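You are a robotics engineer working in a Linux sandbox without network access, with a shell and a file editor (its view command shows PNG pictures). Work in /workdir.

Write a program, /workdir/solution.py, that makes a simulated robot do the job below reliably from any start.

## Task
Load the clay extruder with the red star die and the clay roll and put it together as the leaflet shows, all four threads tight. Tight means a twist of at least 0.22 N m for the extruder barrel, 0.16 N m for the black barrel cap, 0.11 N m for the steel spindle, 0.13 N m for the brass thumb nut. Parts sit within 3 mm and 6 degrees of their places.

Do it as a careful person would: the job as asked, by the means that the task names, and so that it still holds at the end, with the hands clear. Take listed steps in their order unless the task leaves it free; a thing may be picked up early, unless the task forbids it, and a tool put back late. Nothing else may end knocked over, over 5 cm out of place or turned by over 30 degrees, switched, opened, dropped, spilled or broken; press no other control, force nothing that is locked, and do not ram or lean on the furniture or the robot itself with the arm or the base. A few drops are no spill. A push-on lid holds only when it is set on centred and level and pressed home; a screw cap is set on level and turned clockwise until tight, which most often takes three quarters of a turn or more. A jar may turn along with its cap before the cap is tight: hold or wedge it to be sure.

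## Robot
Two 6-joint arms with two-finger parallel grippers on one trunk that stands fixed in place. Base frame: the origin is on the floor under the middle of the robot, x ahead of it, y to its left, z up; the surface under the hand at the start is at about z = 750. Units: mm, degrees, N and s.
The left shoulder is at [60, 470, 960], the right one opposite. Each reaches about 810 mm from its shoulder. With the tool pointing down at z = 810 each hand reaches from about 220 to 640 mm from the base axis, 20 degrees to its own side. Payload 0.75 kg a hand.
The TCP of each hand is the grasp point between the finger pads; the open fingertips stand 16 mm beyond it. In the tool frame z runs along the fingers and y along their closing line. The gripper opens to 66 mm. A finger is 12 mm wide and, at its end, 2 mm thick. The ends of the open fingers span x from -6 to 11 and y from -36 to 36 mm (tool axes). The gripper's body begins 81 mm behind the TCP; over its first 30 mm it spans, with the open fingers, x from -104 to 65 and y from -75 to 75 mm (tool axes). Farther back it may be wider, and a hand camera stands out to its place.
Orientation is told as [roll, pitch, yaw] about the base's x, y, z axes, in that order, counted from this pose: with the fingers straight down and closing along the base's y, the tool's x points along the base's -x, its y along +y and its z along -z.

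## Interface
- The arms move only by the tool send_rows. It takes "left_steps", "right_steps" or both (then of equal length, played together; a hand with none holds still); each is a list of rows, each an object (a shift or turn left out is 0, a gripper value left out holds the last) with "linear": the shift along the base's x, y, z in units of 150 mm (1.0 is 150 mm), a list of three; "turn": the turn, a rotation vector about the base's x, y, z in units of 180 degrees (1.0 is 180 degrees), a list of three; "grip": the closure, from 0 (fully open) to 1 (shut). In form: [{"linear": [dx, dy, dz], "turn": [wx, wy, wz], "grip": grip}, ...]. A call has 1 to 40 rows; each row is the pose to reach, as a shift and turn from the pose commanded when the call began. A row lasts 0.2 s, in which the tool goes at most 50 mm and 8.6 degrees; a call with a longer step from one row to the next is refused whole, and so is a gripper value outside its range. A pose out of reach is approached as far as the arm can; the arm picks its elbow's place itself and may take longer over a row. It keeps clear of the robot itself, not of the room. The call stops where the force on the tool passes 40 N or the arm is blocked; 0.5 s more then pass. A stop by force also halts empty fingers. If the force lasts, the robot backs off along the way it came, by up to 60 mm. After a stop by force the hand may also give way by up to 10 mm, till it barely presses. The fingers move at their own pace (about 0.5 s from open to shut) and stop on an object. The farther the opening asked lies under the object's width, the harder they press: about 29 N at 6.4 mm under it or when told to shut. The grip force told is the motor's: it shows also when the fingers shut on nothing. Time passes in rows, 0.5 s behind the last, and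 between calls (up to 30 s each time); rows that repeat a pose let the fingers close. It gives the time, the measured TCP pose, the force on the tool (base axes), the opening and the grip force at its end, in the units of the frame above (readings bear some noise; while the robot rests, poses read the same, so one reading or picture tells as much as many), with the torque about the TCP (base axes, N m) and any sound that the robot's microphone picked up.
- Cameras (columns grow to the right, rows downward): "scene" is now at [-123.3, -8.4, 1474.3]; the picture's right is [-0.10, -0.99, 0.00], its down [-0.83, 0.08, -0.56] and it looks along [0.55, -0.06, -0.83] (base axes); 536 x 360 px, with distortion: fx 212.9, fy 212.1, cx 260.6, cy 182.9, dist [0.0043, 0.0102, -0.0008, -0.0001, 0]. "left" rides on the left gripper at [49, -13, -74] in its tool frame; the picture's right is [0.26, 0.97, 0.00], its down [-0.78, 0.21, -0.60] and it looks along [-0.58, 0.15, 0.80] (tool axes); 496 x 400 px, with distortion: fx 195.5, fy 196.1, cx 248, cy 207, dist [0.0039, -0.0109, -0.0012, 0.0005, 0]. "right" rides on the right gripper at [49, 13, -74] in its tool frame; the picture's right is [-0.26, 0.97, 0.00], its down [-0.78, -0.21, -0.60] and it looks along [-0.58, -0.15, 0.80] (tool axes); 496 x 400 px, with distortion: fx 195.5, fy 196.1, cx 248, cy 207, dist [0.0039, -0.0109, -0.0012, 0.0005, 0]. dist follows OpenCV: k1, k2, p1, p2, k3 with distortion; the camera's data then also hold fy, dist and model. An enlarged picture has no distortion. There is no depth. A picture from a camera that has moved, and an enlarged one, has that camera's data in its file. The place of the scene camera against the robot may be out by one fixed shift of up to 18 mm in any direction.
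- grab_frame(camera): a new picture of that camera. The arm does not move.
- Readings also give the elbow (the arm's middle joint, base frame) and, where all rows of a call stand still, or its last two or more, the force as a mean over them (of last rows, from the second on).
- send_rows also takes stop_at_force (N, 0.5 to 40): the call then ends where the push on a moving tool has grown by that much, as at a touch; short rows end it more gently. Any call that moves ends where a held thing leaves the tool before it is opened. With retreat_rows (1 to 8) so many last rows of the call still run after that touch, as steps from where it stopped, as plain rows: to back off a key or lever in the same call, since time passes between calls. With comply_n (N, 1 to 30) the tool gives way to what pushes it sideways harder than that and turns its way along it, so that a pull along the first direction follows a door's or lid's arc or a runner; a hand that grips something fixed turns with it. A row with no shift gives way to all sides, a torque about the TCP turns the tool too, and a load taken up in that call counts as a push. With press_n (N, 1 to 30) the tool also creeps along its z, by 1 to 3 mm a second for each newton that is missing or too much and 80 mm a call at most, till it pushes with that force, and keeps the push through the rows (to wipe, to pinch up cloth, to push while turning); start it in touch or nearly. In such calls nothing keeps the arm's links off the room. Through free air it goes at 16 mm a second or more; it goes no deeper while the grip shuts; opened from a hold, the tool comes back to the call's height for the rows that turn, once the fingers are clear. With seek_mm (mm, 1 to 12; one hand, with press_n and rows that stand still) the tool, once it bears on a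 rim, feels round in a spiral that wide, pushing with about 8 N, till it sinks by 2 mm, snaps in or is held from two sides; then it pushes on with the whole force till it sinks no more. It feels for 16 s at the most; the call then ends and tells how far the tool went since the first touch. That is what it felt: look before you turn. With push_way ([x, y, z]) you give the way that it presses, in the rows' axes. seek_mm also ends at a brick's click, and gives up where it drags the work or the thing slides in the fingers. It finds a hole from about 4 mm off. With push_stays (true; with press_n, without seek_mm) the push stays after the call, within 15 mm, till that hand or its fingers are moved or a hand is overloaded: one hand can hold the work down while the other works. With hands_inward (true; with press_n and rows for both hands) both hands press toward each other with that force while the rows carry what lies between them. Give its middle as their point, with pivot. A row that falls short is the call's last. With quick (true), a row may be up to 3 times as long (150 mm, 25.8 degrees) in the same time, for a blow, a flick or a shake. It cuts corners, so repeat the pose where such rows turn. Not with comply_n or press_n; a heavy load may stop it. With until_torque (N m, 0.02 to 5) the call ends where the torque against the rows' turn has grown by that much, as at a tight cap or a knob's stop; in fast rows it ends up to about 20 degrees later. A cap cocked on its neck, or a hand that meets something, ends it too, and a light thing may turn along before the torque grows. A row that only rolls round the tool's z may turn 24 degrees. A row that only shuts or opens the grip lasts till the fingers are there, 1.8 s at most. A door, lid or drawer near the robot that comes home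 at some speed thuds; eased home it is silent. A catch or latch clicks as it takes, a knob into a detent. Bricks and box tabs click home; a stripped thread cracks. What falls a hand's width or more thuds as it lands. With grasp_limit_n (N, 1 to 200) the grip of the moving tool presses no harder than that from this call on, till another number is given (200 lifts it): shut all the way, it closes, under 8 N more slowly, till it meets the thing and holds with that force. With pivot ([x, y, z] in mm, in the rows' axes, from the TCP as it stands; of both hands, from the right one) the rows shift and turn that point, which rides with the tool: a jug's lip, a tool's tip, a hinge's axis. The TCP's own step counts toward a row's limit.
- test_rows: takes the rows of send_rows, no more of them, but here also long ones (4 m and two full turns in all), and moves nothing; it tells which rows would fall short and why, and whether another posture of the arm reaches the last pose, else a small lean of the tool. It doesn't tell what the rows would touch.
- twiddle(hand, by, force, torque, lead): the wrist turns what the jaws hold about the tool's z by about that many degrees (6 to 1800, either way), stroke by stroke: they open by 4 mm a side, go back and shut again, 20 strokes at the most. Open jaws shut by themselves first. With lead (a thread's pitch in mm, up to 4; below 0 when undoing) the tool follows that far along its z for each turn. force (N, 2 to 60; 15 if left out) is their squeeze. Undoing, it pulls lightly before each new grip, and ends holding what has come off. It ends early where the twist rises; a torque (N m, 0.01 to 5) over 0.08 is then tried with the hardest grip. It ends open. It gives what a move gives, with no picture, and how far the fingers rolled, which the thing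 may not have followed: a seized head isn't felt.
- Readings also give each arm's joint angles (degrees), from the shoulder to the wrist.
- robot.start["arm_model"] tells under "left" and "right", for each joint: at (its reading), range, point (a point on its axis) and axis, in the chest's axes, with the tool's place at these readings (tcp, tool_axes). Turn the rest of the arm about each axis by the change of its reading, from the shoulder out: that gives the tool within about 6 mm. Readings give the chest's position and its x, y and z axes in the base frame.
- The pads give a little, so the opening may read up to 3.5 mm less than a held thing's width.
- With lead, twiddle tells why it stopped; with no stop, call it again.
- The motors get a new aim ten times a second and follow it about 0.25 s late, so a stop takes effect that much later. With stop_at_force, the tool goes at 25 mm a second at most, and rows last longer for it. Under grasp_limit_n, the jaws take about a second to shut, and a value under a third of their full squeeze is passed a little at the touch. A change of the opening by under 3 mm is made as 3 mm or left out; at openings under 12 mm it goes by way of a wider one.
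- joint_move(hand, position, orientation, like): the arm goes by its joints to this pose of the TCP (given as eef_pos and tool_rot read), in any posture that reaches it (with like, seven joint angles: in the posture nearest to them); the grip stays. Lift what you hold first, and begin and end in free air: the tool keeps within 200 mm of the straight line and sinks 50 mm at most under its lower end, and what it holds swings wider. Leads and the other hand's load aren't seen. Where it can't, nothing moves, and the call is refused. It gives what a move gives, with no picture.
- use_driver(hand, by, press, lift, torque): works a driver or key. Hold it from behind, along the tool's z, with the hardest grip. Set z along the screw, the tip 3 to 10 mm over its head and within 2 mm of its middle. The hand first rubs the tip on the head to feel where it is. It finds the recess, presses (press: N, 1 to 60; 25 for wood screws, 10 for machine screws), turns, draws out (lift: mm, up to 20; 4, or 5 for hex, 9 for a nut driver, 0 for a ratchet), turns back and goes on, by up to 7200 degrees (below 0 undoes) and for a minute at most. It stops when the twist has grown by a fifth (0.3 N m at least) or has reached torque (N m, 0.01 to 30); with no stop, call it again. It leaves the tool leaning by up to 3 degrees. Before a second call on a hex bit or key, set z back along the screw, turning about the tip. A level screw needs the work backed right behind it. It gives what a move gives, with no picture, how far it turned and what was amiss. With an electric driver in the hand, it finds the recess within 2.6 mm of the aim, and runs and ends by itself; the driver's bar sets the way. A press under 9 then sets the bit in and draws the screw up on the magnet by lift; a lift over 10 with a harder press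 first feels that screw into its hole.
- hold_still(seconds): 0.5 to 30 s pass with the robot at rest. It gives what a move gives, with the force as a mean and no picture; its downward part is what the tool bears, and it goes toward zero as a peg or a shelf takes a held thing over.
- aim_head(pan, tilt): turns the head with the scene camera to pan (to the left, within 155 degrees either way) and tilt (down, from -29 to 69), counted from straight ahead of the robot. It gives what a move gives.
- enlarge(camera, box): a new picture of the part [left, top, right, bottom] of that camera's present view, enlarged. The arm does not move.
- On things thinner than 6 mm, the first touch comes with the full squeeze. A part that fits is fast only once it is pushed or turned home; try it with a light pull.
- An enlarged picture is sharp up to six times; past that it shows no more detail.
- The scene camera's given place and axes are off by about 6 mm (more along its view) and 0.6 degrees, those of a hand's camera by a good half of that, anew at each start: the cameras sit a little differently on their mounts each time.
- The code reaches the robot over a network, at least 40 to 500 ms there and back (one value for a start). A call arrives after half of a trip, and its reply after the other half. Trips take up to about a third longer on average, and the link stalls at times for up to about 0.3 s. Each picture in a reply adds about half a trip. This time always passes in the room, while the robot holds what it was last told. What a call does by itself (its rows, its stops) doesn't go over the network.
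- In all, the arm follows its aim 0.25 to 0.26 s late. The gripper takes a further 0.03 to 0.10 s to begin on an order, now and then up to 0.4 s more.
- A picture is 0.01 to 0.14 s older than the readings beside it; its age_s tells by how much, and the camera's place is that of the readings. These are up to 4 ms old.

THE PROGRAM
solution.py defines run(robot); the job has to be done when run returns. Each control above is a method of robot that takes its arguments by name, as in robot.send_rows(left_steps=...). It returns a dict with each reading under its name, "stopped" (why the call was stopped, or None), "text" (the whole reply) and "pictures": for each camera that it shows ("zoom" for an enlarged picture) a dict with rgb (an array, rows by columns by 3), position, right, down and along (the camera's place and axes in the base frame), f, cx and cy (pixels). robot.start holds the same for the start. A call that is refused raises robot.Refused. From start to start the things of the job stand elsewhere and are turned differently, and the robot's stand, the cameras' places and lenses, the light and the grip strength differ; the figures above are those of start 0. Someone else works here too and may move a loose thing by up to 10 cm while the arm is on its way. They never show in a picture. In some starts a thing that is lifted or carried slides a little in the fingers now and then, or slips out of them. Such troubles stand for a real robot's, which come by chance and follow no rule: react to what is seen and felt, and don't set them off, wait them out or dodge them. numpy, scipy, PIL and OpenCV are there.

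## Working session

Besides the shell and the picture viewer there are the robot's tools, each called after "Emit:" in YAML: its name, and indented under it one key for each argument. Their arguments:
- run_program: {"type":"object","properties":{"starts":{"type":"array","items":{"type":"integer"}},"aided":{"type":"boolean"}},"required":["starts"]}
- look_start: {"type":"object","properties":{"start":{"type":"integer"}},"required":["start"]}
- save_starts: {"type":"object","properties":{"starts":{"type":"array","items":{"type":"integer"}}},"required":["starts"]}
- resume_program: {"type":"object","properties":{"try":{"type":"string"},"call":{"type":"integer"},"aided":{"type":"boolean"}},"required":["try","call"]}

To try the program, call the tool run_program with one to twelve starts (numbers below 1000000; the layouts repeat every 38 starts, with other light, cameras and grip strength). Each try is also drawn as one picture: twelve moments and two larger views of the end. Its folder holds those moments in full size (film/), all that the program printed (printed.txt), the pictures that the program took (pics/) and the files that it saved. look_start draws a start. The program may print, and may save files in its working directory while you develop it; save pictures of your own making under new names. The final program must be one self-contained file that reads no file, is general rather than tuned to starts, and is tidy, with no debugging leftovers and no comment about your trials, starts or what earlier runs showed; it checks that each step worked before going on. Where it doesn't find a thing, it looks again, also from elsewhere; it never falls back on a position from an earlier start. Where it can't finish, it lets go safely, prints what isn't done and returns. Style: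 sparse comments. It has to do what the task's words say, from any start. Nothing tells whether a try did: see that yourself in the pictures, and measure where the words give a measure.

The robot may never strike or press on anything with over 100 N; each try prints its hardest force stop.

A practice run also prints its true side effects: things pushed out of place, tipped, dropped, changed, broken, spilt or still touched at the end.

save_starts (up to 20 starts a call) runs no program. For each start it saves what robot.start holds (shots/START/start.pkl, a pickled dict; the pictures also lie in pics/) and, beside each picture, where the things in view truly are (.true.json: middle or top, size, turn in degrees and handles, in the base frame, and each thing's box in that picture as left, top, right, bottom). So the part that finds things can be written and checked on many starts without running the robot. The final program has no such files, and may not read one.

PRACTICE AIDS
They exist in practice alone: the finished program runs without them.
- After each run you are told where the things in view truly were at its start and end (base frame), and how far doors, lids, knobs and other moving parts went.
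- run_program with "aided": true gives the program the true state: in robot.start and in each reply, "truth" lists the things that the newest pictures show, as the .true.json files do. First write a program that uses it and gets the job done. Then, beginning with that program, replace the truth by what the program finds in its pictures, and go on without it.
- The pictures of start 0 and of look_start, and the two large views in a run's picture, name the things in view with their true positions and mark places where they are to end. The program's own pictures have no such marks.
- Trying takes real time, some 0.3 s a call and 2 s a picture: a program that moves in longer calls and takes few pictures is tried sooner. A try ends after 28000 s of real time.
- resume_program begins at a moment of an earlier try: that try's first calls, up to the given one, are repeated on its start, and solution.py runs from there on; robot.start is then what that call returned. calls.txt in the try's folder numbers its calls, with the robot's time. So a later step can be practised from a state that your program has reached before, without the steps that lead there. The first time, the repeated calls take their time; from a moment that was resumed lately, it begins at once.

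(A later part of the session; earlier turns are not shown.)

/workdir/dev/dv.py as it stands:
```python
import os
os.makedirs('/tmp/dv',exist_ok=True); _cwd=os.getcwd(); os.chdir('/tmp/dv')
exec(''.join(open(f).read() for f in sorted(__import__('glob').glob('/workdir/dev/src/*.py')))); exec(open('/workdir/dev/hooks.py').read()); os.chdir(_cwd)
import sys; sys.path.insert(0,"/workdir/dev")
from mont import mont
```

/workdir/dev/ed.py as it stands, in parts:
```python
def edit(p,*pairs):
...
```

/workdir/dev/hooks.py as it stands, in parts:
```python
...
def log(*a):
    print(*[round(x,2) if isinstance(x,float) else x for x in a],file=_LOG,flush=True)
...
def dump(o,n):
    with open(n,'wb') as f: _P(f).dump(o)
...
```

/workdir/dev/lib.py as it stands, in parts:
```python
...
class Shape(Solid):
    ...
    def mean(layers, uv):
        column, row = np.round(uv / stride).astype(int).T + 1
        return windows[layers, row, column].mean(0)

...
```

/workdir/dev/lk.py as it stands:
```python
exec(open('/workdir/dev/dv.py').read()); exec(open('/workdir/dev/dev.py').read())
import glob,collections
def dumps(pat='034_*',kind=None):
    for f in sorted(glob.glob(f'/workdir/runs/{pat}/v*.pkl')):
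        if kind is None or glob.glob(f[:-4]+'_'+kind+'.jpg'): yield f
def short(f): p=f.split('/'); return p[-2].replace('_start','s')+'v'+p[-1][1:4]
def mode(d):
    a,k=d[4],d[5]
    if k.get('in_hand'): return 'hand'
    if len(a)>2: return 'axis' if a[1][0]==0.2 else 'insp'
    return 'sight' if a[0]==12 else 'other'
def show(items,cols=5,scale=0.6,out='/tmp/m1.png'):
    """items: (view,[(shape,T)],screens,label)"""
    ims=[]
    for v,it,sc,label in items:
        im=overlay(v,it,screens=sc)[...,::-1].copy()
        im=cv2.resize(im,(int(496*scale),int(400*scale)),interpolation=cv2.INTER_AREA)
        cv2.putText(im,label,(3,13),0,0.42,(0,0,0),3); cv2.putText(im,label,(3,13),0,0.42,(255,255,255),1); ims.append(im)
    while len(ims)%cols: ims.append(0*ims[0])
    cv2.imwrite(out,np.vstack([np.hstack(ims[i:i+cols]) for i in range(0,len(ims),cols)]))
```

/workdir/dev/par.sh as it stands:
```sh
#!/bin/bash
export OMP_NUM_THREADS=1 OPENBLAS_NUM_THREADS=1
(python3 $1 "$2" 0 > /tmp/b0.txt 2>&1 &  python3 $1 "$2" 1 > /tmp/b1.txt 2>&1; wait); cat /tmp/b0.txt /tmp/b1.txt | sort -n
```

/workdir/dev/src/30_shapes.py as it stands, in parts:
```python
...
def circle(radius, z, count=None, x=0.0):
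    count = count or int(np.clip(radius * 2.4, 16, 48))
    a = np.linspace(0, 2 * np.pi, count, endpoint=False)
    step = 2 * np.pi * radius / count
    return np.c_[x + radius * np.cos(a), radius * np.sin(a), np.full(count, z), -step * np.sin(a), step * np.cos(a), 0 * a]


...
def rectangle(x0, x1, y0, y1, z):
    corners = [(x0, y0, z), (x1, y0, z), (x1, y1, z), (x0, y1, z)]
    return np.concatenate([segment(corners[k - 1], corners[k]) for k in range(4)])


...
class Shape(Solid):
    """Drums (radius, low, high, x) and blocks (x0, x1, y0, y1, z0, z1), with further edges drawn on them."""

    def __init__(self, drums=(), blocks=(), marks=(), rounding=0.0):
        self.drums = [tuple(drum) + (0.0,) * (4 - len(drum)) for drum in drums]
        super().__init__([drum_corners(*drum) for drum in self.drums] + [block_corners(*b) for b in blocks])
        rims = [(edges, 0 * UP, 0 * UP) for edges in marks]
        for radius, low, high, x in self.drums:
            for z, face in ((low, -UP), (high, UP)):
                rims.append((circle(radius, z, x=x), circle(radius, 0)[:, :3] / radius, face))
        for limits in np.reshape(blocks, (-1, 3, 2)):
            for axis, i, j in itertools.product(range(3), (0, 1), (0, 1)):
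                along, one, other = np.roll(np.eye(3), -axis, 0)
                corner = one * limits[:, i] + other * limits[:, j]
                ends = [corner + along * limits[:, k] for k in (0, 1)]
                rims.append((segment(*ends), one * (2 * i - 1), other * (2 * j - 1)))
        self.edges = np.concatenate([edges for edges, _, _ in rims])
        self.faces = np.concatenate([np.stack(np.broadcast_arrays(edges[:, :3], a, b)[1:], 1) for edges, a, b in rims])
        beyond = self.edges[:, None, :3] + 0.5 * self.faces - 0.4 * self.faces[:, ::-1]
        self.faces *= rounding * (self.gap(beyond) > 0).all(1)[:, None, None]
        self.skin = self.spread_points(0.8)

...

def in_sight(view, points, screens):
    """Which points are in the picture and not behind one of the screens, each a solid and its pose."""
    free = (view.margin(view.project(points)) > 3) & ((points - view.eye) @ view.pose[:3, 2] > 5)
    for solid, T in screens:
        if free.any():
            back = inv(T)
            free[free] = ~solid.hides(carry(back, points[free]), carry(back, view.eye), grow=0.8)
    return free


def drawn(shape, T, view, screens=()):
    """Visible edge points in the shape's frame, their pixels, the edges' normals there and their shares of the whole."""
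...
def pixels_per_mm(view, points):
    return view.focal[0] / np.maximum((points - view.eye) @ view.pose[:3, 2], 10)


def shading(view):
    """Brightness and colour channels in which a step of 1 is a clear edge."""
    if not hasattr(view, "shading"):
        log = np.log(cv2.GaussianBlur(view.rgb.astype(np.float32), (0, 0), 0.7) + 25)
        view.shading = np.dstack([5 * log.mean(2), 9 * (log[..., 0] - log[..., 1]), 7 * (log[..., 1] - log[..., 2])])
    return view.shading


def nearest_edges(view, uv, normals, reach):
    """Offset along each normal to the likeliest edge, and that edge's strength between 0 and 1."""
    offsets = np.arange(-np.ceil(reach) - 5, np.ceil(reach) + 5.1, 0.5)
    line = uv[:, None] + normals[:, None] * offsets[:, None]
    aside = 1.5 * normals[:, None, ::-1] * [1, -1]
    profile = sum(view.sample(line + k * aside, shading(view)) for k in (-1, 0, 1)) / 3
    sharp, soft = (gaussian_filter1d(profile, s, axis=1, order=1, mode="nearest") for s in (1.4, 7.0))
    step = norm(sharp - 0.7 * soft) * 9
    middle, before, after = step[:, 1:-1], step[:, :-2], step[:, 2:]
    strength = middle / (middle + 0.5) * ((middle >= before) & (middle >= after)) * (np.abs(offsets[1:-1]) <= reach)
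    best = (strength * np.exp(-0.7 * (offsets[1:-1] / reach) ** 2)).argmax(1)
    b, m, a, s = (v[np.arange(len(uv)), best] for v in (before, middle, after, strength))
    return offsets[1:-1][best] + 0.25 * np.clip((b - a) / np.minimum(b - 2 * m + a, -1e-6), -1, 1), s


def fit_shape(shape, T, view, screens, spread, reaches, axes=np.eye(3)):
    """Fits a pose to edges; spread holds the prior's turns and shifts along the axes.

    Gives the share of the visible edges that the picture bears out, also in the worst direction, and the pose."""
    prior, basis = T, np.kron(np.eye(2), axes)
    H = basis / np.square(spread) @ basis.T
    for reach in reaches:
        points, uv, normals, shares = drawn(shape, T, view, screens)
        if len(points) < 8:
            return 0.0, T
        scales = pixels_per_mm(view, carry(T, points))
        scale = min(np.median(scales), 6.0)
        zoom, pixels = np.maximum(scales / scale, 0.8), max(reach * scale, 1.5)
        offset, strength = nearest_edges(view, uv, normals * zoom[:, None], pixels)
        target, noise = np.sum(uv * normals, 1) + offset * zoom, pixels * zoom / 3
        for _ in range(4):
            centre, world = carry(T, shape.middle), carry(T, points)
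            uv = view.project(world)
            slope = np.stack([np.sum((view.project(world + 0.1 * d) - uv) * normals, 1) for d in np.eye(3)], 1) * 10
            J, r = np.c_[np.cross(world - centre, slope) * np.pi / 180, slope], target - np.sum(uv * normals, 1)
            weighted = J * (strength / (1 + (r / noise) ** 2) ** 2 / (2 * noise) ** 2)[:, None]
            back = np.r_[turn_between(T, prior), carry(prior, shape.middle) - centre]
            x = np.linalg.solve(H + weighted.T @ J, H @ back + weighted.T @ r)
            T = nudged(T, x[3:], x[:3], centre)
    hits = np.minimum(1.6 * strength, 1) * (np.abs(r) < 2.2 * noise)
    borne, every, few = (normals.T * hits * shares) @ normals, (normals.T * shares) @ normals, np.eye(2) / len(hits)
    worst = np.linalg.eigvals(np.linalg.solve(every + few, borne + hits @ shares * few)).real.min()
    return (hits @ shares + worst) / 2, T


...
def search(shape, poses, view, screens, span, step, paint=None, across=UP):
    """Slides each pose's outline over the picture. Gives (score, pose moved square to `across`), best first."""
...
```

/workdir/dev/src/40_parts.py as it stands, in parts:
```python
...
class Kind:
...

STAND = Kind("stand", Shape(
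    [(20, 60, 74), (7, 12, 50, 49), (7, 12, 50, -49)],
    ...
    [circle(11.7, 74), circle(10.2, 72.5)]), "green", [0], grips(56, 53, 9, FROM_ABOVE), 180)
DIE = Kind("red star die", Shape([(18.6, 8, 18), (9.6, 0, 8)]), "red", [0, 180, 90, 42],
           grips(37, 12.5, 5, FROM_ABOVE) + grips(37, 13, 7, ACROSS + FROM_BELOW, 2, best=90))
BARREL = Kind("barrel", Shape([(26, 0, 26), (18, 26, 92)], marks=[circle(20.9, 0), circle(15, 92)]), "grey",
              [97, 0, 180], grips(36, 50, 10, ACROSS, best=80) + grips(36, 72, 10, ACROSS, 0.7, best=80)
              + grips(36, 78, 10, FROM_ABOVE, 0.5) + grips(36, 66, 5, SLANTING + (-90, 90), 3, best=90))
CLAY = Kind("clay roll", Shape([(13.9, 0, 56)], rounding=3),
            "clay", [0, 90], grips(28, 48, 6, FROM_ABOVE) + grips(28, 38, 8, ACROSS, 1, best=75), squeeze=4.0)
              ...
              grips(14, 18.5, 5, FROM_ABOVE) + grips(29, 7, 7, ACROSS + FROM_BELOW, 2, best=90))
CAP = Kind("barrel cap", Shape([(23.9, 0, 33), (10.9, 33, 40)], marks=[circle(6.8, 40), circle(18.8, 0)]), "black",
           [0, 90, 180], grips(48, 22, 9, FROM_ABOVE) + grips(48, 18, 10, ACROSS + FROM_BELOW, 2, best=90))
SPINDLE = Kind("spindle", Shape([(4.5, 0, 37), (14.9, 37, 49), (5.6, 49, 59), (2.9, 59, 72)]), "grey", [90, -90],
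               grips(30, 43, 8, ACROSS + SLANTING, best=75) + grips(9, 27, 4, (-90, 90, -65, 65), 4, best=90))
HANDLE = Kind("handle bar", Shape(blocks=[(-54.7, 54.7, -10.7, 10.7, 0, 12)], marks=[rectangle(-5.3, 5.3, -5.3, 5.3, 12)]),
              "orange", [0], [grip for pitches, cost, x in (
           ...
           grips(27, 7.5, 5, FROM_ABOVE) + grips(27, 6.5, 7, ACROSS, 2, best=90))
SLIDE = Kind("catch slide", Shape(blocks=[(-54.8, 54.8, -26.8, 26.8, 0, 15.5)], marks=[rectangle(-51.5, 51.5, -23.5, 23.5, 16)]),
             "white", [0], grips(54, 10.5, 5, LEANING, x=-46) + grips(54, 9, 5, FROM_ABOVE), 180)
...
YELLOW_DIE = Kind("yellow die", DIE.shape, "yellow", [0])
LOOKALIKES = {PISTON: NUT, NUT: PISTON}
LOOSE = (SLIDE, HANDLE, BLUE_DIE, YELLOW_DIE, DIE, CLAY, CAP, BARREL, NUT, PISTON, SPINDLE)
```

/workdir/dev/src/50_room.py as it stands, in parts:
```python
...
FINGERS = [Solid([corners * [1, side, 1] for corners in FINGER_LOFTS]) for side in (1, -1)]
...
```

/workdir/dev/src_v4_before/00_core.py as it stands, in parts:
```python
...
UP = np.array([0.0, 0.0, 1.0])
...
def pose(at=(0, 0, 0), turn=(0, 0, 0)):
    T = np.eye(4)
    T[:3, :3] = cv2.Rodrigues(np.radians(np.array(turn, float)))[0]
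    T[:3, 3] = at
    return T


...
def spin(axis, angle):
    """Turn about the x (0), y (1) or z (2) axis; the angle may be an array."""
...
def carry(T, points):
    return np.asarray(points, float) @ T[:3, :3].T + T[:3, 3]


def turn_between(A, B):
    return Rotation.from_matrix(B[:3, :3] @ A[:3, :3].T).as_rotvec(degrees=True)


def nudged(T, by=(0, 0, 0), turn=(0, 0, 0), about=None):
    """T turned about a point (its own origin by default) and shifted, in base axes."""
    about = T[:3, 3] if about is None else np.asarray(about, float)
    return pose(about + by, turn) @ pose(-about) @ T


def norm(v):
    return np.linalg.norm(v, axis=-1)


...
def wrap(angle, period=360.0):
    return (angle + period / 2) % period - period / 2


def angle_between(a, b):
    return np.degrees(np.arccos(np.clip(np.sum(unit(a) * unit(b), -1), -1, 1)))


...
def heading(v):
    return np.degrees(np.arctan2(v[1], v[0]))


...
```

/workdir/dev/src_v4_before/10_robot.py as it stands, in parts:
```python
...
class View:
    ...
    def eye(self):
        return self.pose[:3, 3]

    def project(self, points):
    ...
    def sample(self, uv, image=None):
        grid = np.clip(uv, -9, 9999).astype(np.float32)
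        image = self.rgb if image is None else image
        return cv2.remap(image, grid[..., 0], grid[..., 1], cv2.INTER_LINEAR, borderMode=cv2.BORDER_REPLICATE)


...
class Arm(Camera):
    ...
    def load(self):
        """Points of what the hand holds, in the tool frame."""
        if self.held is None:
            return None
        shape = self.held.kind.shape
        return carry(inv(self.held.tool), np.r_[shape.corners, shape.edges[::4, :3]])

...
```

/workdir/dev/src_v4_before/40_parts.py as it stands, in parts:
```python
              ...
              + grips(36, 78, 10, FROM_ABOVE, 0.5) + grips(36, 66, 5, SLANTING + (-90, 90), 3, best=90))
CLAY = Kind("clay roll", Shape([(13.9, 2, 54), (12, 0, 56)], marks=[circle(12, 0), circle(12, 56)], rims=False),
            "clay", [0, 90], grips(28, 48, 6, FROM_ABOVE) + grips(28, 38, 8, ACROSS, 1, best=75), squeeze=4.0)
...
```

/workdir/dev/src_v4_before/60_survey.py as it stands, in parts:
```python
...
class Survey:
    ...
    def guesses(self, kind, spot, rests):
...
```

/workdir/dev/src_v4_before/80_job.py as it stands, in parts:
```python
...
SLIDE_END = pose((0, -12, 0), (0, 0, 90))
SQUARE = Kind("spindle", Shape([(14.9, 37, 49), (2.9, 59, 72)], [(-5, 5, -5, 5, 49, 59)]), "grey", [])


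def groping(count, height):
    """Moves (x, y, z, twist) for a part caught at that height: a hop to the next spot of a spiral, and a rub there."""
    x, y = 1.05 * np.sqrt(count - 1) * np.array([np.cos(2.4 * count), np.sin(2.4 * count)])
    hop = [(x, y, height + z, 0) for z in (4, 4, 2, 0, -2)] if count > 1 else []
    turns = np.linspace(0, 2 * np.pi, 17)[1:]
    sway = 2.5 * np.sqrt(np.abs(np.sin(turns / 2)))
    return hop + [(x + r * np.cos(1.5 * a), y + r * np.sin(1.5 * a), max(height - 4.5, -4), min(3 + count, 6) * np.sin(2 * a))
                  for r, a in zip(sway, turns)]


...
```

View /tmp/m1.png

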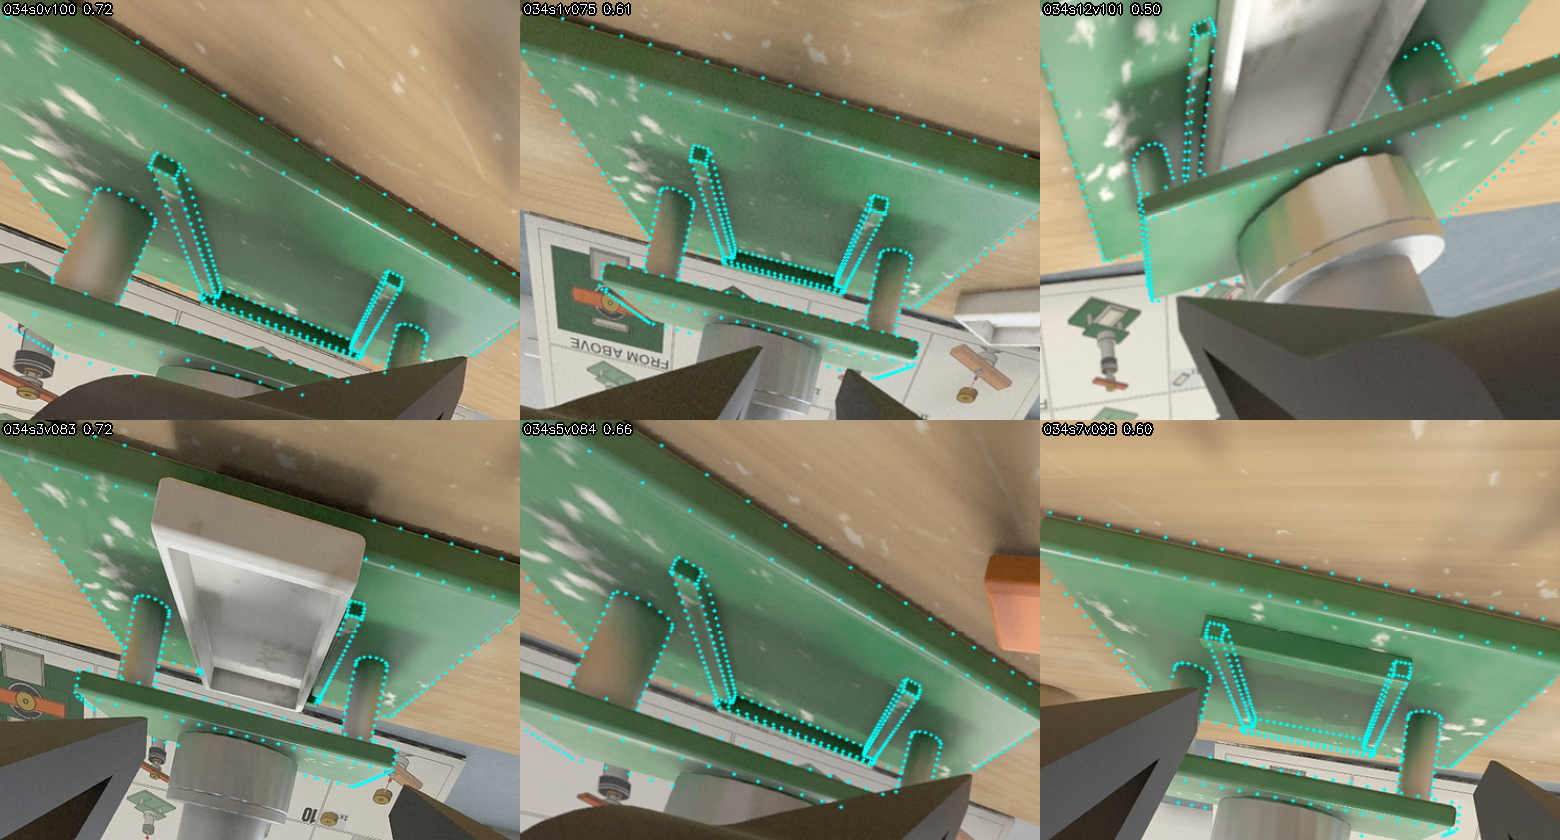

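```bash
cd /workdir/dev; cat > /tmp/e.py <<'EOF'
exec(open('/workdir/dev/ed.py').read())
edit('30_shapes.py',
("marks=(), rounding=0.0):","marks=(), rounding=0.0, rims=True):"),
("""        rims = [(edges, 0 * UP, 0 * UP) for edges in marks]
        for radius, low, high, x in self.drums:
""","""        lines = [(edges, 0 * UP, 0 * UP) for edges in marks]
        for radius, low, high, x in self.drums if rims else ():
"""),
("rims.append((circle","lines.append((circle"),("rims.append((segment","lines.append((segment"),
("for edges, _, _ in rims]","for edges, _, _ in lines]"),("for edges, a, b in rims]","for edges, a, b in lines]"),
("def in_sight(",'''def detail(whole, block, rounding):
    """One block of a larger shape, to be fitted by itself."""
    shape = Shape(blocks=[block], rounding=rounding)
    shape.hides = whole.hides
    return shape


def in_sight('''))
edit('40_parts.py',
('Shape([(13.9, 0, 56)], rounding=3)','Shape([(13.9, 2, 54), (12, 0, 56)], marks=[circle(12, 0), circle(12, 56)], rims=False)'),
(('STAND = Kind(','DIE = Kind('),'''STOP_BLOCK, SQUARE_BLOCK = (-34, 34, 40.5, 46, 12, 19.5), (-5, 5, -5, 5, 49, 59)
STAND = Kind("stand", Shape(
    [(20, 62, 74), (7, 12, 52, 49), (7, 12, 52, -49)],
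    [(-79.6, 79.6, -60, 60, 0, 12), (-59.7, 59.7, -28, 28, 52, 62), (28, 34, -40.5, 40.5, 12, 17),
     (-34, -28, -40.5, 40.5, 12, 17), STOP_BLOCK],
    [circle(11.7, 74), circle(10.2, 72.5)], 2), "green", [0], period=180)
'''),
('Shape(blocks=[(-54.7, 54.7, -10.7, 10.7, 0, 12)], marks=[rectangle(-5.3, 5.3, -5.3, 5.3, 12)])','Shape([], [(-55, 55, -11, 11, 0, 12.3)], [rectangle(-5.4, 5.4, -5.4, 5.4, 12.3)], 1.2)'),
('Shape(blocks=[(-54.8, 54.8, -26.8, 26.8, 0, 15.5)], marks=[rectangle(-51.5, 51.5, -23.5, 23.5, 16)])','Shape([], [(-55.2, 55.2, -27, 27, 0, 16.3)], [rectangle(-51.2, 51.2, -23, 23, 16)], 2.4)'),
('marks=[circle(6.8, 40), circle(18.8, 0)])','marks=[circle(6.8, 40), circle(18.8, 0)], rounding=0.8)'),
("circle(15, 92)]","circle(14.7, 92)]"),
("LOOKALIKES = ",'''STOP = detail(STAND.shape, STOP_BLOCK, 1.5)
SQUARE = detail(Shape([(14.9, 37, 49), (2.9, 59, 72)], [SQUARE_BLOCK]), SQUARE_BLOCK, 0.3)
LOOKALIKES = '''))
edit('80_job.py',(('SQUARE = Kind(','\n\ndef groping'),''))
EOF
python3 /tmp/e.py
cat > /tmp/a.py <<'EOF'
exec(open('/workdir/dev/lk.py').read())
for f in dumps(kind='stand'):
    d=load(f)
    if np.ptp(d[4][2][:,0])<100: continue
    v,sc=d[:2]
    s,T=fit_shape(STAND.shape,d[7],v,sc,(.3,.3,2,3,3,1),(2.5,1.5,0.8,0.4))
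    r=[(fit_shape(STOP,G,v,sc,(.1,.1,.2,.5,.5,.3),(1.5,0.8,0.4))[0],len(drawn(STOP,G,v,sc)[0])) for G in (T,T@spin(2,180))]
    print(short(f),round(d[6],2),round(s,2),np.round(r,2).ravel(),'slide' if any(len(s_.planes)==6 and s_.radius>60 and s_.radius<65 and norm(X[:2,3]-T[:2,3])<30 for s_,X in sc) else '')
EOF
python3 /tmp/a.py
```

```text
034s0v100 0.65 0.84 [ 0.62 68.    0.36 77.  ] 
034s0v103 0.65 0.82 [ 0.75 68.    0.46 77.  ] 
034s0v109 0.79 0.84 [ 0.77 20.    0.48 22.  ] slide
034s0v112 0.65 0.79 [ 0.57 20.    0.34 22.  ] slide
034s0v120 0.38 0.37 [ 0.43 20.    0.22 22.  ] slide
034s1v075 0.61 0.78 [ 0.73 68.    0.55 77.  ] 
034s1v081 0.62 0.69 [ 0.8  11.    0.68 20.  ] slide
034s11v076 0.66 0.77 [ 0.69 69.    0.32 78.  ] 
034s11v082 0.68 0.64 [ 0.26 12.    0.39 18.  ] slide
034s12v093 0.63 0.69 [ 0.62 68.    0.18 77.  ] 
034s12v101 0.51 0.61 [ 0.   0.   0.3 20. ] slide
034s2v068 0.71 0.72 [ 0.52 68.    0.37 77.  ] 
034s2v074 0.6 0.64 [ 0.67 20.    0.43 22.  ] slide
034s3v074 0.58 0.64 [ 0.95 68.    0.33 77.  ] 
034s3v080 0.59 0.71 [ 0.77 20.    0.29 22.  ] slide
034s3v083 0.62 0.88 [ 0.82 16.    0.24 15.  ] slide
034s3v087 0.63 0.72 [ 0.76 77.    0.27 84.  ] 
034s3v093 0.8 0.8 [ 0.    0.    0.41 22.  ] slide
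034s4v110 0.49 0.64 [ 0.75 68.    0.32 77.  ] 
034s4v116 0.63 0.77 [ 0.6  20.    0.52 22.  ] slide
034s5v084 0.67 0.7 [ 0.89 68.    0.46 77.  ] 
034s5v090 0.62 0.73 [ 0.75 18.    0.45 22.  ] slide
034s7v067 0.63 0.59 [ 0.4  68.    0.87 77.  ] 
034s7v078 0.69 0.73 [ 0.35 68.    0.55 77.  ] 
034s7v089 0.63 0.64 [ 0.43 68.    0.96 77.  ] 
034s7v098 0.71 0.67 [ 0.4  68.    0.97 77.  ] 
034s7v109 0.69 0.64 [ 0.42 68.    0.6  77.  ] 
034s7v120 0.7 0.52 [ 0.34 68.    0.86 77.  ] 
034s7v127 0.67 0.65 [ 0.43 68.    0.66 77.  ] 
034s7v138 0.52 0.55 [ 0.36 68.    0.75 77.  ] 
034s7v149 0.59 0.53 [ 0.27 68.    0.56 77.  ] 
034s8v092 0.61 0.71 [ 0.56 68.    0.36 77.  ] 
034s8v098 0.64 0.8 [ 0.48 20.    0.19 22.  ] slide
```

```bash
cd /workdir/dev; cat > mkb.py <<'EOF'
# builds /workdir/dev/looks_K.pkl : (file, mode, right pose, [wrong poses]) 
exec(open('/workdir/dev/lk.py').read())
rng=np.random.default_rng(int(sys.argv[2])); out=[]
fs=list(dumps())
for f in fs[int(sys.argv[2])::2][::2]:
    d=load(f); v,sc,kind,guesses,a,k,s,T=d
    if not isinstance(kind,Kind) or kind.name=='spindle' and len(guesses)==18 or mode(d)=='other': continue
    shape=kind.shape; spread=a[1]
    s,T=fit_shape(shape,T,v,sc,spread,(1.5,.8,.4))
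    wrong=[]
    for _ in range(2):
        ang=rng.uniform(0,6.28); r=min(shape.radius,25)*rng.uniform(.5,.9)
        G=nudged(T,v.pose[:3,:2]@[r*np.cos(ang),r*np.sin(ang)],rng.normal(0,8,3),carry(T,shape.middle))
        fd=search(shape,[G],v,sc,3,0.6,across=v.pose[:3,2])
        if not fd: continue
        s2,G=fit_shape(shape,fd[0][1],v,sc,spread,(2.5,1.5,.8,.4))
        if np.abs(v.project(carry(G,shape.corners))-v.project(carry(T,shape.corners))).mean()/pixels_per_mm(v,carry(T,shape.middle))>3: wrong.append(G)
    out.append((f,mode(d),T,wrong))
pickle.dump(out,open(f'/workdir/dev/looks_{sys.argv[2]}.pkl','wb')); print(len(out))
EOF
cat >> lk.py <<'EOF'
SQUARE_NEW=SQUARE
EOF
time ./par.sh mkb.py x
```

```text
239
242
real	0m18.987s
user	0m36.054s
sys	0m0.954s
```

```bash
cd /workdir/dev; cat > sup.py <<'EOF'
exec(open('/workdir/dev/lk.py').read())
B=pickle.load(open('looks_0.pkl','rb'))+pickle.load(open('looks_1.pkl','rb'))
def prof(shape,T,view,sc,half,n):
    points,uv,normals,shares=drawn(shape,T,view,sc)
    if len(points)<8: return None
    scales=pixels_per_mm(view,carry(T,points)); scale=min(np.median(scales),6.0); zoom=np.maximum(scales/scale,0.8)
    nz=normals*zoom[:,None]
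    offsets=np.arange(-14,14.1,0.5); line=uv[:,None]+nz[:,None]*offsets[:,None]; aside=nz[:,None,::-1]*[1,-1]
    P=np.array([view.sample(line+k*aside,shading(view)) for k in np.linspace(-half,half,n)])
    return P,offsets,normals,shares,scale
def steps(P):
    sharp,soft=(gaussian_filter1d(P,s,axis=-2,order=1,mode='nearest') for s in (1.4,7.0))
    return (sharp-0.7*soft)*9
def total(hits,normals,shares):
    borne,every,few=(normals.T*hits*shares)@normals,(normals.T*shares)@normals,np.eye(2)/len(hits)
    worst=np.linalg.eigvals(np.linalg.solve(every+few,borne+hits@shares*few)).real.min()
    return (hits@shares+worst)/2
def variants(shape,T,view,sc):
    r=prof(shape,T,view,sc,4,5)
    if r is None: return None
    P,off,normals,shares,scale=r; S=steps(P); out={}
    for name,st in (('short',norm(S[1:4].mean(0))),('long',norm(S.mean(0))),('agree',np.sqrt(np.maximum((S[:2].mean(0)*S[3:].mean(0)).sum(-1),0)))):
        peak=np.zeros_like(st); peak[:,1:-1]=st[:,1:-1]*((st[:,1:-1]>=st[:,:-2])&(st[:,1:-1]>=st[:,2:]))
        for tol in (0.3,0.5):
            w=np.abs(off)<=max(tol*scale,1.2)
            m=peak[:,w].max(1); noise=np.median(st)
            out[f'{name} {tol} old']=total(np.minimum(1.6*m/(m+.5),1),normals,shares)
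            out[f'{name} {tol} sq.3']=total(np.minimum(1.15*m*m/(m*m+.09),1),normals,shares)
            out[f'{name} {tol} noise']=total(np.minimum(1.1*m*m/(m*m+(2.5*noise)**2+.01),1),normals,shares)
            near=st[:,np.abs(off)<=max(1.3*scale,4)].max(1)
            out[f'{name} {tol} dom']=total(np.minimum(1.15*m*m/(m*m+.04),1)*np.clip(2*m/(near+1e-6)-.4,0,1),normals,shares)
    return out
R=[]
for f,md,T,wrong in B:
    d=load(f); v,sc,kind=d[:3]
    for lab,G in [(1,T)]+[(0,G) for G in wrong]:
        o=variants(kind.shape,G,v,sc)
        if o and (lab==0 or d[6]>0.62): R.append((kind.name,md,lab,o))
pickle.dump(R,open('/tmp/sup.pkl','wb'))
lab=np.array([r[2] for r in R])
for k in R[0][3]:
    x=np.array([r[3][k] for r in R]); p,n=x[lab==1],x[lab==0]
    print(f'{k:18s} pos',np.percentile(p,[2,10,50]).round(2),'neg',np.percentile(n,[50,90,98]).round(2),'auc',round(1-(p[:,None]<n).mean(),4),'d',round((p.mean()-n.mean())/np.hypot(p.std(),n.std()),2))
EOF
time python3 sup.py
```

```text
short 0.3 old      pos [0.61 0.68 0.85] neg [0.43 0.59 0.68] auc 0.9925 d 2.56
short 0.3 sq.3     pos [0.59 0.67 0.85] neg [0.37 0.55 0.65] auc 0.9936 d 2.69
short 0.3 noise    pos [0.45 0.53 0.74] neg [0.31 0.41 0.48] auc 0.9952 d 2.49
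short 0.3 dom      pos [0.41 0.51 0.75] neg [0.35 0.49 0.59] auc 0.972 d 1.96
short 0.5 old      pos [0.68 0.79 0.94] neg [0.51 0.68 0.77] auc 0.991 d 2.6
short 0.5 sq.3     pos [0.65 0.78 0.94] neg [0.45 0.65 0.75] auc 0.992 d 2.64
short 0.5 noise    pos [0.51 0.62 0.81] neg [0.39 0.5  0.56] auc 0.9938 d 2.58
short 0.5 dom      pos [0.51 0.62 0.83] neg [0.45 0.62 0.73] auc 0.9652 d 1.93
long 0.3 old       pos [0.58 0.67 0.84] neg [0.39 0.54 0.63] auc 0.994 d 2.7
long 0.3 sq.3      pos [0.54 0.65 0.84] neg [0.32 0.49 0.6 ] auc 0.9956 d 2.86
long 0.3 noise     pos [0.43 0.53 0.74] neg [0.29 0.4  0.47] auc 0.9953 d 2.51
long 0.3 dom       pos [0.39 0.5  0.75] neg [0.32 0.45 0.55] auc 0.9805 d 2.13
long 0.5 old       pos [0.67 0.77 0.93] neg [0.47 0.64 0.74] auc 0.9939 d 2.79
long 0.5 sq.3      pos [0.64 0.76 0.93] neg [0.4  0.6  0.71] auc 0.995 d 2.88
long 0.5 noise     pos [0.51 0.62 0.82] neg [0.38 0.49 0.55] auc 0.9947 d 2.62
long 0.5 dom       pos [0.51 0.61 0.83] neg [0.41 0.58 0.68] auc 0.9771 d 2.14
agree 0.3 old      pos [0.54 0.65 0.82] neg [0.33 0.48 0.57] auc 0.9958 d 2.88
agree 0.3 sq.3     pos [0.52 0.63 0.83] neg [0.26 0.42 0.53] auc 0.997 d 3.05
agree 0.3 noise    pos [0.48 0.57 0.76] neg [0.4  0.56 0.65] auc 0.9704 d 1.92
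agree 0.3 dom      pos [0.37 0.48 0.74] neg [0.27 0.39 0.48] auc 0.9877 d 2.3
agree 0.5 old      pos [0.63 0.76 0.92] neg [0.41 0.58 0.68] auc 0.9961 d 3.01
agree 0.5 sq.3     pos [0.6  0.74 0.92] neg [0.34 0.54 0.65] auc 0.9969 d 3.14
agree 0.5 noise    pos [0.55 0.67 0.85] neg [0.52 0.69 0.78] auc 0.9538 d 1.73
agree 0.5 dom      pos [0.49 0.59 0.83] neg [0.36 0.53 0.62] auc 0.9851 d 2.34
real	0m11.244s
user	0m10.672s
sys	0m0.859s
```

```bash
cd /workdir/dev; cat > /tmp/e.py <<'EOF'
exec(open('/workdir/dev/ed.py').read())
edit('30_shapes.py',
("def nearest_edges(view, uv, normals, reach):","def nearest_edges(view, uv, normals, reach, length):"),
(("    aside = 1.5 * normals","    middle, before, after"),'''    aside = length * normals[:, None, ::-1] * [1, -1]
    halves = [sum(view.sample(line + k * way * aside, shading(view)) for k in (0.35, 1)) / 2 for way in (1, -1)]
    sharp, soft = (gaussian_filter1d(halves, s, axis=2, order=1, mode="nearest") for s in (1.4, 7.0))
    step = 9 * np.sqrt(np.maximum((sharp - 0.7 * soft).prod(0).sum(-1), 0))
'''),
("strength = middle / (middle + 0.5) * ((middle >= before)","strength = middle / (middle + 0.5) * ((middle >= before)"),
("normals * zoom[:, None], pixels)","normals * zoom[:, None], pixels, np.clip(scale, 1.2, 4))"),
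("hits = np.minimum(1.6 * strength, 1) * (np.abs(r) < 2.2 * noise)","hits = np.clip(2.6 * strength - 0.35, 0, 1) * (np.abs(r) < 2.6 * noise)"))
EOF
python3 /tmp/e.py; cat bench.py | head -50
cat > rl.py <<'EOF'
exec(open('/workdir/dev/lk.py').read())
def relook(d,guesses=None,span=None):
    v,sc,kind,g,a,k,s,T=d; guesses=g if guesses is None else guesses
    span=span or a[0]; spread=a[1]; shape=kind.shape
    across,axes=(v.pose[:3,2],sc[0][1][:3,:3]) if k.get('in_hand') else (UP,np.eye(3))
    sc=[(FINGERS[i],X) if i<2 else (s_,X) for i,(s_,X) in enumerate(sc)]
    found=[T for _,T in search(shape,guesses,v,sc,span,0.6,across=across)[:4]]
    def merit(fit):
        moved=norm(carry(fit[1],shape.middle)-carry(guesses[0],shape.middle))
        return fit[0]-min(0.008*(moved+norm(turn_between(guesses[0],fit[1]))),0.1)
    return max([fit_shape(shape,T,v,sc,spread,(2.5,1.5,0.8,0.45),axes) for T in found+guesses[:1]],key=merit)
if __name__=='__main__':
    R=[]
    for f in list(dumps(sys.argv[1]))[int(sys.argv[2])::2]:
        d=load(f)
        if not isinstance(d[2],Kind) or len(d[3])==18 and d[2].name=='spindle' or mode(d)=='other': continue
        s,T=relook(d); m=d[2].shape.middle
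        R.append((f,d[2].name,mode(d),d[6],s,norm(carry(T,m)-carry(d[7],m)),angle_between(T[:3,2],d[7][:3,2]),T))
    pickle.dump(R,open(f'/tmp/rl{sys.argv[2]}.pkl','wb'))
EOF
cat > rls.py <<'EOF'
import pickle,numpy as np,collections
R=pickle.load(open('/tmp/rl0.pkl','rb'))+pickle.load(open('/tmp/rl1.pkl','rb')); D=collections.defaultdict(list)
for r in R: D[r[1:3]].append(r[3:7])
for k in sorted(D):
    x=np.array(D[k]); print(*k,len(x),'old',np.percentile(x[:,0],[0,10,50]).round(2),'new',np.percentile(x[:,1],[0,10,25,50]).round(2),'moved',np.percentile(x[:,2],[50,90,100]).round(1))
EOF
time ./par.sh rl.py '034_*'; python3 rls.py
```

```text
exec(open('/workdir/dev/dv.py').read()); exec(open('/workdir/dev/dev.py').read())
import glob,json
note=lambda *a:None
def cases(which='*'):
    """(name, view, wood, room, built, true places)"""
    for f in sorted(glob.glob('/workdir/runs/012_start*/tiles.pkl')):
        name=f.split('/')[3]
        if which not in('*','first') and which not in name: continue
        s=int(f.split('start')[1].split('/')[0]); st=load(f); link=st[0]; board=[x for x in st if isinstance(x,Board)][0]
        for g in glob.glob(f'/workdir/shots/{s}/pics/*.true.json'):
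            T=json.load(open(g))
            for t in (T if isinstance(T,list) else T['things']): link.truth.setdefault(t['name'],t)
        view=top_view(board.tiles,board.frame)
        yield name,view,np.median(view.rgb[250:550,300:1060][woody(view.rgb[250:550,300:1060])],0),Room(board.frame,()),[],{k:true_place(link,board,k) for k in NAMES if NAMES[k] in link.truth}
    for f in sorted(glob.glob('/workdir/runs/0[3-9]*/s0*.pkl')+glob.glob('/workdir/runs/[1-9]*/s0*.pkl')):
        name=f[14:-4]
        if which=='first' and not name.endswith('s000') or which not in('*','first') and which not in name: continue
        try: d,wood,frame,fixed,places,built,truth_=load(f)
        except Exception as e: continue
        view=object.__new__(View); view.__dict__.update(d); room=Room(frame,()); room.fixed=[x for x in fixed if x[0].radius<400 or x[0] is LEAFLET]; room.places=places
        link=type('L',(),{'truth':truth_}); board=type('B',(),{'frame':frame})
        if truth_: yield name,view,wood,room,built,{k:true_place(link,board,k) for k in NAMES if NAMES[k] in truth_}
def run_case(view,wood,room,built,true):
    sv=Survey(room,view,wood); out={}
    if not built:
        sv.find_leaflet(); sc,T=sv.find(STAND)[:2]; out[STAND]=(sc,T); sv.explain(STAND.shape,T)
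    for k in built: sv.explain(k.shape,room.places[k])
    room.places={}
    scores={}
    global note
    note=lambda tag,k,sc,T:scores.__setitem__(k,sc)
    for k,T in sv.find_all([k for k in LOOSE if k not in built],0.3).items(): out[k]=(scores[k],T)
    return sv,out
if __name__=='__main__':
  for n,(name,view,wood,room,built,true) in enumerate(cases(sys.argv[1])):
    if len(sys.argv)>2 and n%2!=int(sys.argv[2]): continue
    t0=time.time(); sv,out=run_case(view,wood,room,built,true); o=[]
    for k in [STAND]*(not built)+[k for k in LOOSE if k not in built]:
        nm=k.name.split()[-1][:3] if 'die' not in k.name else k.name[:3]
        if k not in out: o.append(nm+'MISS'); continue
        sc,T=out[k]; e=norm(carry(T,k.shape.middle)-carry(true[k],k.shape.middle)) if k in true else 0
        if e>4 or sc<0.7: o.append(f"{nm}{sc:.2f}"+(f"[{e:.0f}]" if e>4 else ''))
    print(name,*o,f"{time.time()-t0:.0f}s",flush=True)
barrel axis 49 old [0.57 0.64 0.72] new [0.68 0.73 0.79 0.84] moved [0.3 0.9 1.9]
barrel hand 41 old [0.6  0.73 0.88] new [0.6  0.8  0.85 0.88] moved [0.1 0.4 1.6]
barrel insp 12 old [0.57 0.63 0.77] new [0.59 0.69 0.77 0.83] moved [0.2 0.4 0.4]
barrel sight 18 old [0.64 0.68 0.74] new [0.69 0.72 0.75 0.81] moved [0.1 0.6 5.2]
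barrel cap axis 37 old [0.55 0.73 0.83] new [0.68 0.84 0.86 0.93] moved [0.7 1.2 1.2]
barrel cap hand 33 old [0.76 0.86 0.92] new [0.93 0.96 0.97 0.98] moved [0.8 0.9 1. ]
barrel cap insp 11 old [0.76 0.82 0.88] new [0.89 0.92 0.94 0.96] moved [0.7 1.3 1.3]
barrel cap sight 11 old [0.81 0.82 0.85] new [0.87 0.92 0.93 0.95] moved [0.8 1.3 1.4]
catch slide hand 108 old [0.52 0.63 0.75] new [0.61 0.73 0.78 0.85] moved [2.2 3.7 8.9]
catch slide insp 21 old [0.39 0.56 0.64] new [0.43 0.65 0.71 0.79] moved [1.7 4.  4.8]
catch slide sight 24 old [0.38 0.65 0.72] new [0.33 0.68 0.7  0.81] moved [ 1.5  2.8 12.3]
clay roll hand 37 old [0.87 0.94 0.99] new [0.79 0.93 0.96 0.99] moved [0.1 1.2 2.7]
clay roll sight 12 old [0.55 0.77 0.94] new [0.69 0.87 0.96 0.97] moved [0.1 0.2 0.3]
handle bar hand 71 old [0.55 0.63 0.82] new [0.45 0.62 0.75 0.84] moved [1.1 3.5 7.9]
handle bar insp 28 old [0.48 0.58 0.75] new [0.35 0.56 0.73 0.8 ] moved [ 0.9  6.4 13.5]
handle bar sight 30 old [0.48 0.53 0.72] new [0.46 0.51 0.56 0.74] moved [ 1.1  4.3 17.9]
piston hand 35 old [0.   0.65 0.92] new [0.   0.58 0.84 0.97] moved [0.2 0.7 2.1]
piston insp 13 old [0.56 0.6  0.7 ] new [0.51 0.56 0.58 0.63] moved [0.  0.7 1. ]
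piston sight 15 old [0.81 0.89 0.93] new [0.84 0.88 0.92 0.96] moved [0.1 0.1 1.1]
red star die axis 13 old [0.   0.68 0.87] new [0.   0.85 0.95 1.  ] moved [0.1 0.2 0.9]
red star die hand 57 old [0.59 0.65 1.  ] new [0.49 0.59 1.   1.  ] moved [0.1 1.1 3.1]
red star die insp 12 old [0.92 0.94 0.99] new [0.97 0.97 0.99 1.  ] moved [0.1 0.1 0.1]
red star die sight 15 old [0.64 0.76 0.98] new [0.56 0.81 0.99 1.  ] moved [0.1 0.3 3.7]
spindle axis 56 old [0.43 0.67 0.74] new [0.33 0.7  0.75 0.81] moved [0.1 0.5 1.8]
spindle hand 33 old [0.68 0.72 0.84] new [0.74 0.79 0.83 0.86] moved [0.3 0.9 3.6]
spindle insp 12 old [0.6  0.64 0.77] new [0.62 0.69 0.73 0.82] moved [0.2 1.5 4. ]
spindle sight 11 old [0.56 0.57 0.63] new [0.62 0.63 0.66 0.72] moved [0.2 0.6 0.7]
stand axis 53 old [0.38 0.56 0.63] new [0.31 0.66 0.7  0.74] moved [0.9 1.8 4.9]
thumb nut axis 10 old [0.8  0.81 0.94] new [0.88 0.92 0.95 0.97] moved [0.1 0.1 0.2]
thumb nut hand 31 old [0.82 0.91 1.  ] new [0.91 1.   1.   1.  ] moved [0.1 0.4 1.8]
thumb nut insp 10 old [0.78 0.86 0.93] new [0.9  0.9  0.94 0.99] moved [0.1 0.3 0.4]
thumb nut sight 28 old [0.47 0.55 0.8 ] new [0.42 0.57 0.67 0.78] moved [0.3 1.6 3.7]
real	0m44.639s
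user	1m25.915s
sys	0m1.082s
```

```bash
cd /workdir/dev; cat > low.py <<'EOF'
exec(open('/workdir/dev/lk.py').read())
R=pickle.load(open('/tmp/rl0.pkl','rb'))+pickle.load(open('/tmp/rl1.pkl','rb'))
R=[r for r in R if eval(sys.argv[1],dict(kind=r[1],md=r[2],s=r[4],f=r[0],moved=r[5]))]; R.sort(key=lambda r:r[4]); print(len(R))
R=R[::int(sys.argv[2])][:20]
out=[]
for r in R:
    d=load(r[0]); out.append((d[0],[(d[2].shape,r[7])],d[1],f'{short(r[0])[3:]} {r[2]} {r[4]:.2f}'))
show(out,5,0.62)
EOF
python3 low.py "md=='sight' and s<0.7" 2
```

```text
37
```

View /tmp/m1.png

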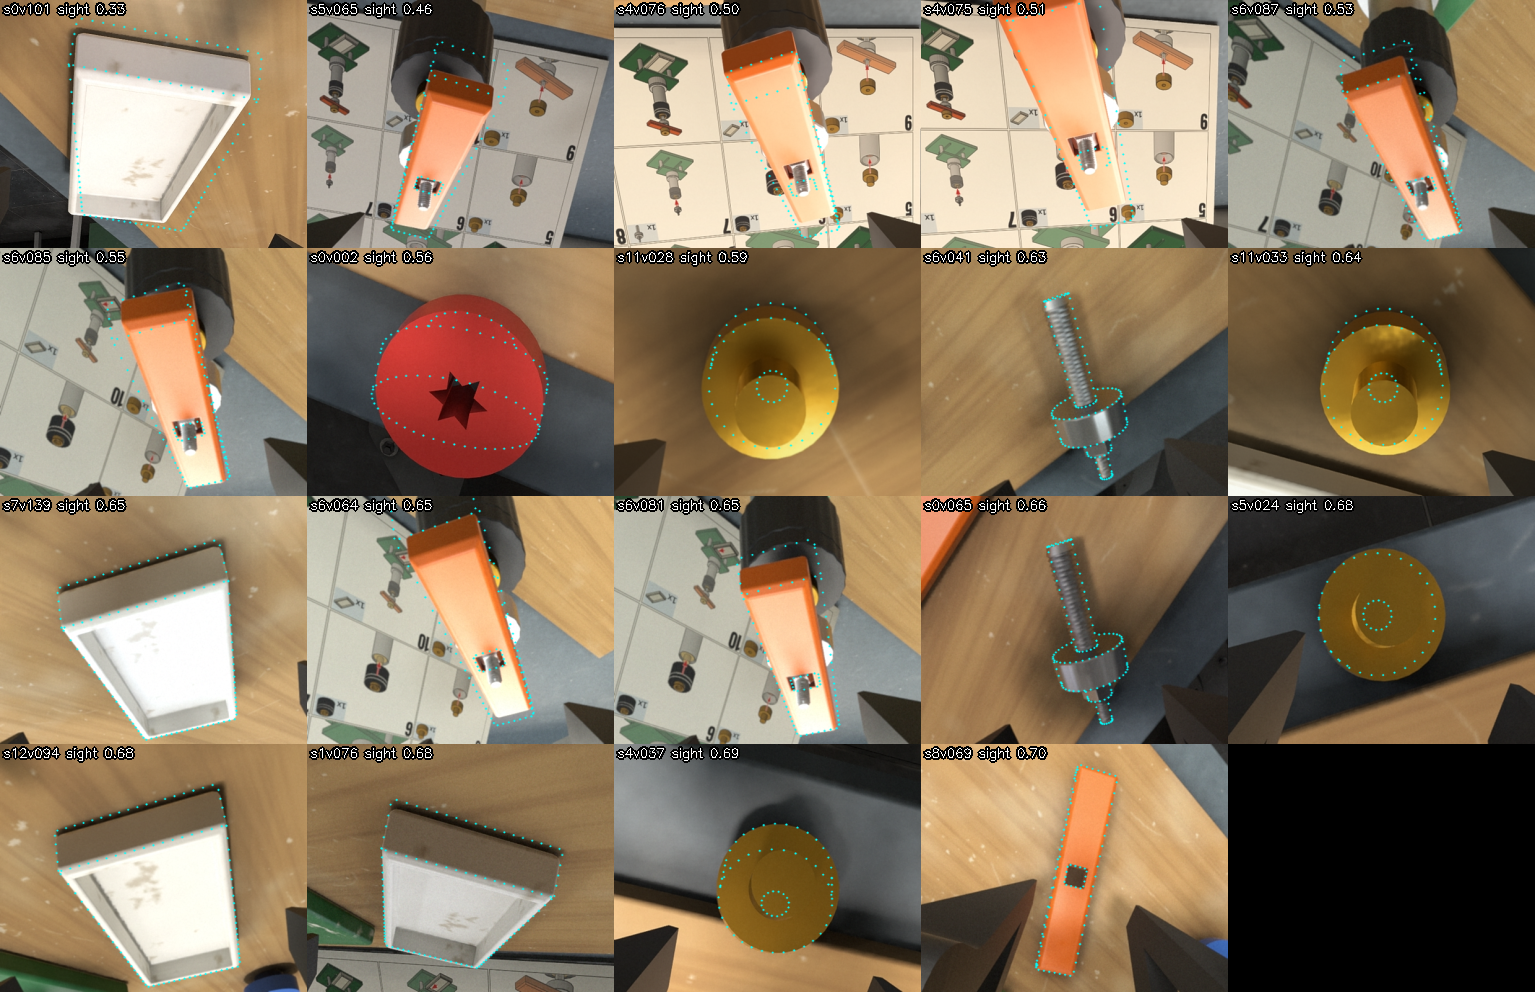

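```bash
cd /workdir/dev; cat > /tmp/a.py <<'EOF'
exec(open('/workdir/dev/lk.py').read())
import re
out=[]
for f in dumps(kind='spindle'):
    d=load(f)
    if len(d[3])!=18: continue
    v,sc=d[:2]; sc=[(FINGERS[i],X) if i<2 else (s_,X) for i,(s_,X) in enumerate(sc)]
    run=f.split('/')[-2]; end=open(f'/workdir/runs/{run}/log.txt').read().strip().split('\n')[-1]
    ts=re.findall(r'unseen|T\(.*?tilt\d+',end); yaw=float(re.search(r'yaw(-?\d+)',ts[5])[1]) if ts[5]!='unseen' else np.nan
    place=d[3][0]
    s0,place=fit_shape(SPINDLE.shape,place,v,sc,(.2,.2,.2,1,1,1),(1.5,.8,.45))
    base=heading(place[:3,0])
    fits=[fit_shape(SQUARE,place@spin(2,a),v,sc,(.1,.1,3,.25,.25,.25),(.8,.45,.3)) for a in range(0,90,6)]
    e=np.array([wrap(heading(T[:3,0])-yaw,90) for s,T in fits]); S=np.array([s for s,T in fits]); b=S.argmax()
    far=np.abs(wrap(e-e[b],90))>12
    print(short(f),'old',round(d[6],2),round(wrap(heading(d[7][:3,0])-yaw,90)),'new',S[b].round(2),e[b].round(1),'rival',S[far].max().round(2),len(drawn(SQUARE,fits[b][1],v,sc)[0]))
    out.append((v,[(SQUARE,fits[b][1])],sc,f'{short(f)[3:]} {S[b]:.2f} {e[b]:.0f}'))
show(out[::2][:15],5,.62)
EOF
python3 /tmp/a.py
```

```text
034s0v075 old 0.84 9 new 0.83 12.0 rival 0.53 33
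034s0v080 old 0.82 10 new 0.53 14.4 rival 0.49 33
034s1v053 old 0.79 2 new 0.44 -11.7 rival 0.41 34
034s1v058 old 0.77 1 new 0.53 -4.4 rival 0.48 33
034s11v056 old 0.85 -1 new 0.72 4.4 rival 0.47 34
034s11v061 old 0.85 1 new 0.79 -6.4 rival 0.69 33
034s12v054 old 0.76 -41 new 0.56 -5.2 rival 0.46 33
034s12v059 old 0.78 -41 new 0.71 1.2 rival 0.43 33
034s12v063 old 0.84 -38 new 0.74 -3.9 rival 0.47 34
034s12v067 old 0.78 -38 new 0.81 -0.2 rival 0.42 33
034s12v075 old 0.9 1 new 0.79 -8.5 rival 0.64 35
034s2v047 old 0.81 1 new 0.47 4.8 rival 0.41 33
034s2v052 old 0.82 -1 new 0.48 -0.2 rival 0.35 26
034s3v050 old 0.79 30 new 0.81 0.1 rival 0.53 33
034s3v059 old 0.88 0 new 0.96 -0.1 rival 0.38 33
034s4v062 old 0.87 7 new 0.81 6.9 rival 0.47 34
034s4v067 old 0.85 7 new 0.58 2.7 rival 0.26 34
034s4v079 old 0.88 6 new 0.79 2.6 rival 0.45 33
034s4v083 old 0.88 7 new 0.68 11.4 rival 0.43 33
034s4v087 old 0.93 8 new 0.88 8.5 rival 0.51 34
034s4v095 old 0.91 9 new 0.89 9.2 rival 0.43 34
034s5v047 old 0.81 -1 new 0.52 2.9 rival 0.28 33
034s5v056 old 0.87 -2 new 0.72 0.6 rival 0.46 30
034s5v068 old 0.82 -1 new 0.82 2.1 rival 0.49 33
034s6v051 old 0.76 2 new 0.4 2.5 rival 0.35 33
034s6v056 old 0.84 2 new 0.77 1.6 rival 0.53 33
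034s6v068 old 0.83 2 new 0.68 1.5 rival 0.56 33
034s7v047 old 0.72 18 new 0.57 4.2 rival 0.57 33
034s7v052 old 0.86 -3 new 0.58 -0.8 rival 0.5 33
034s8v049 old 0.72 -34 new 0.71 0.4 rival 0.5 32
034s8v058 old 0.79 -35 new 0.0 -34.1 rival 0.0 7
034s8v062 old 0.8 -35 new 0.53 -0.4 rival 0.47 27
034s8v066 old 0.83 -8 new 0.43 7.1 rival 0.43 32
034s8v072 old 0.84 -3 new 0.56 2.8 rival 0.43 34
```

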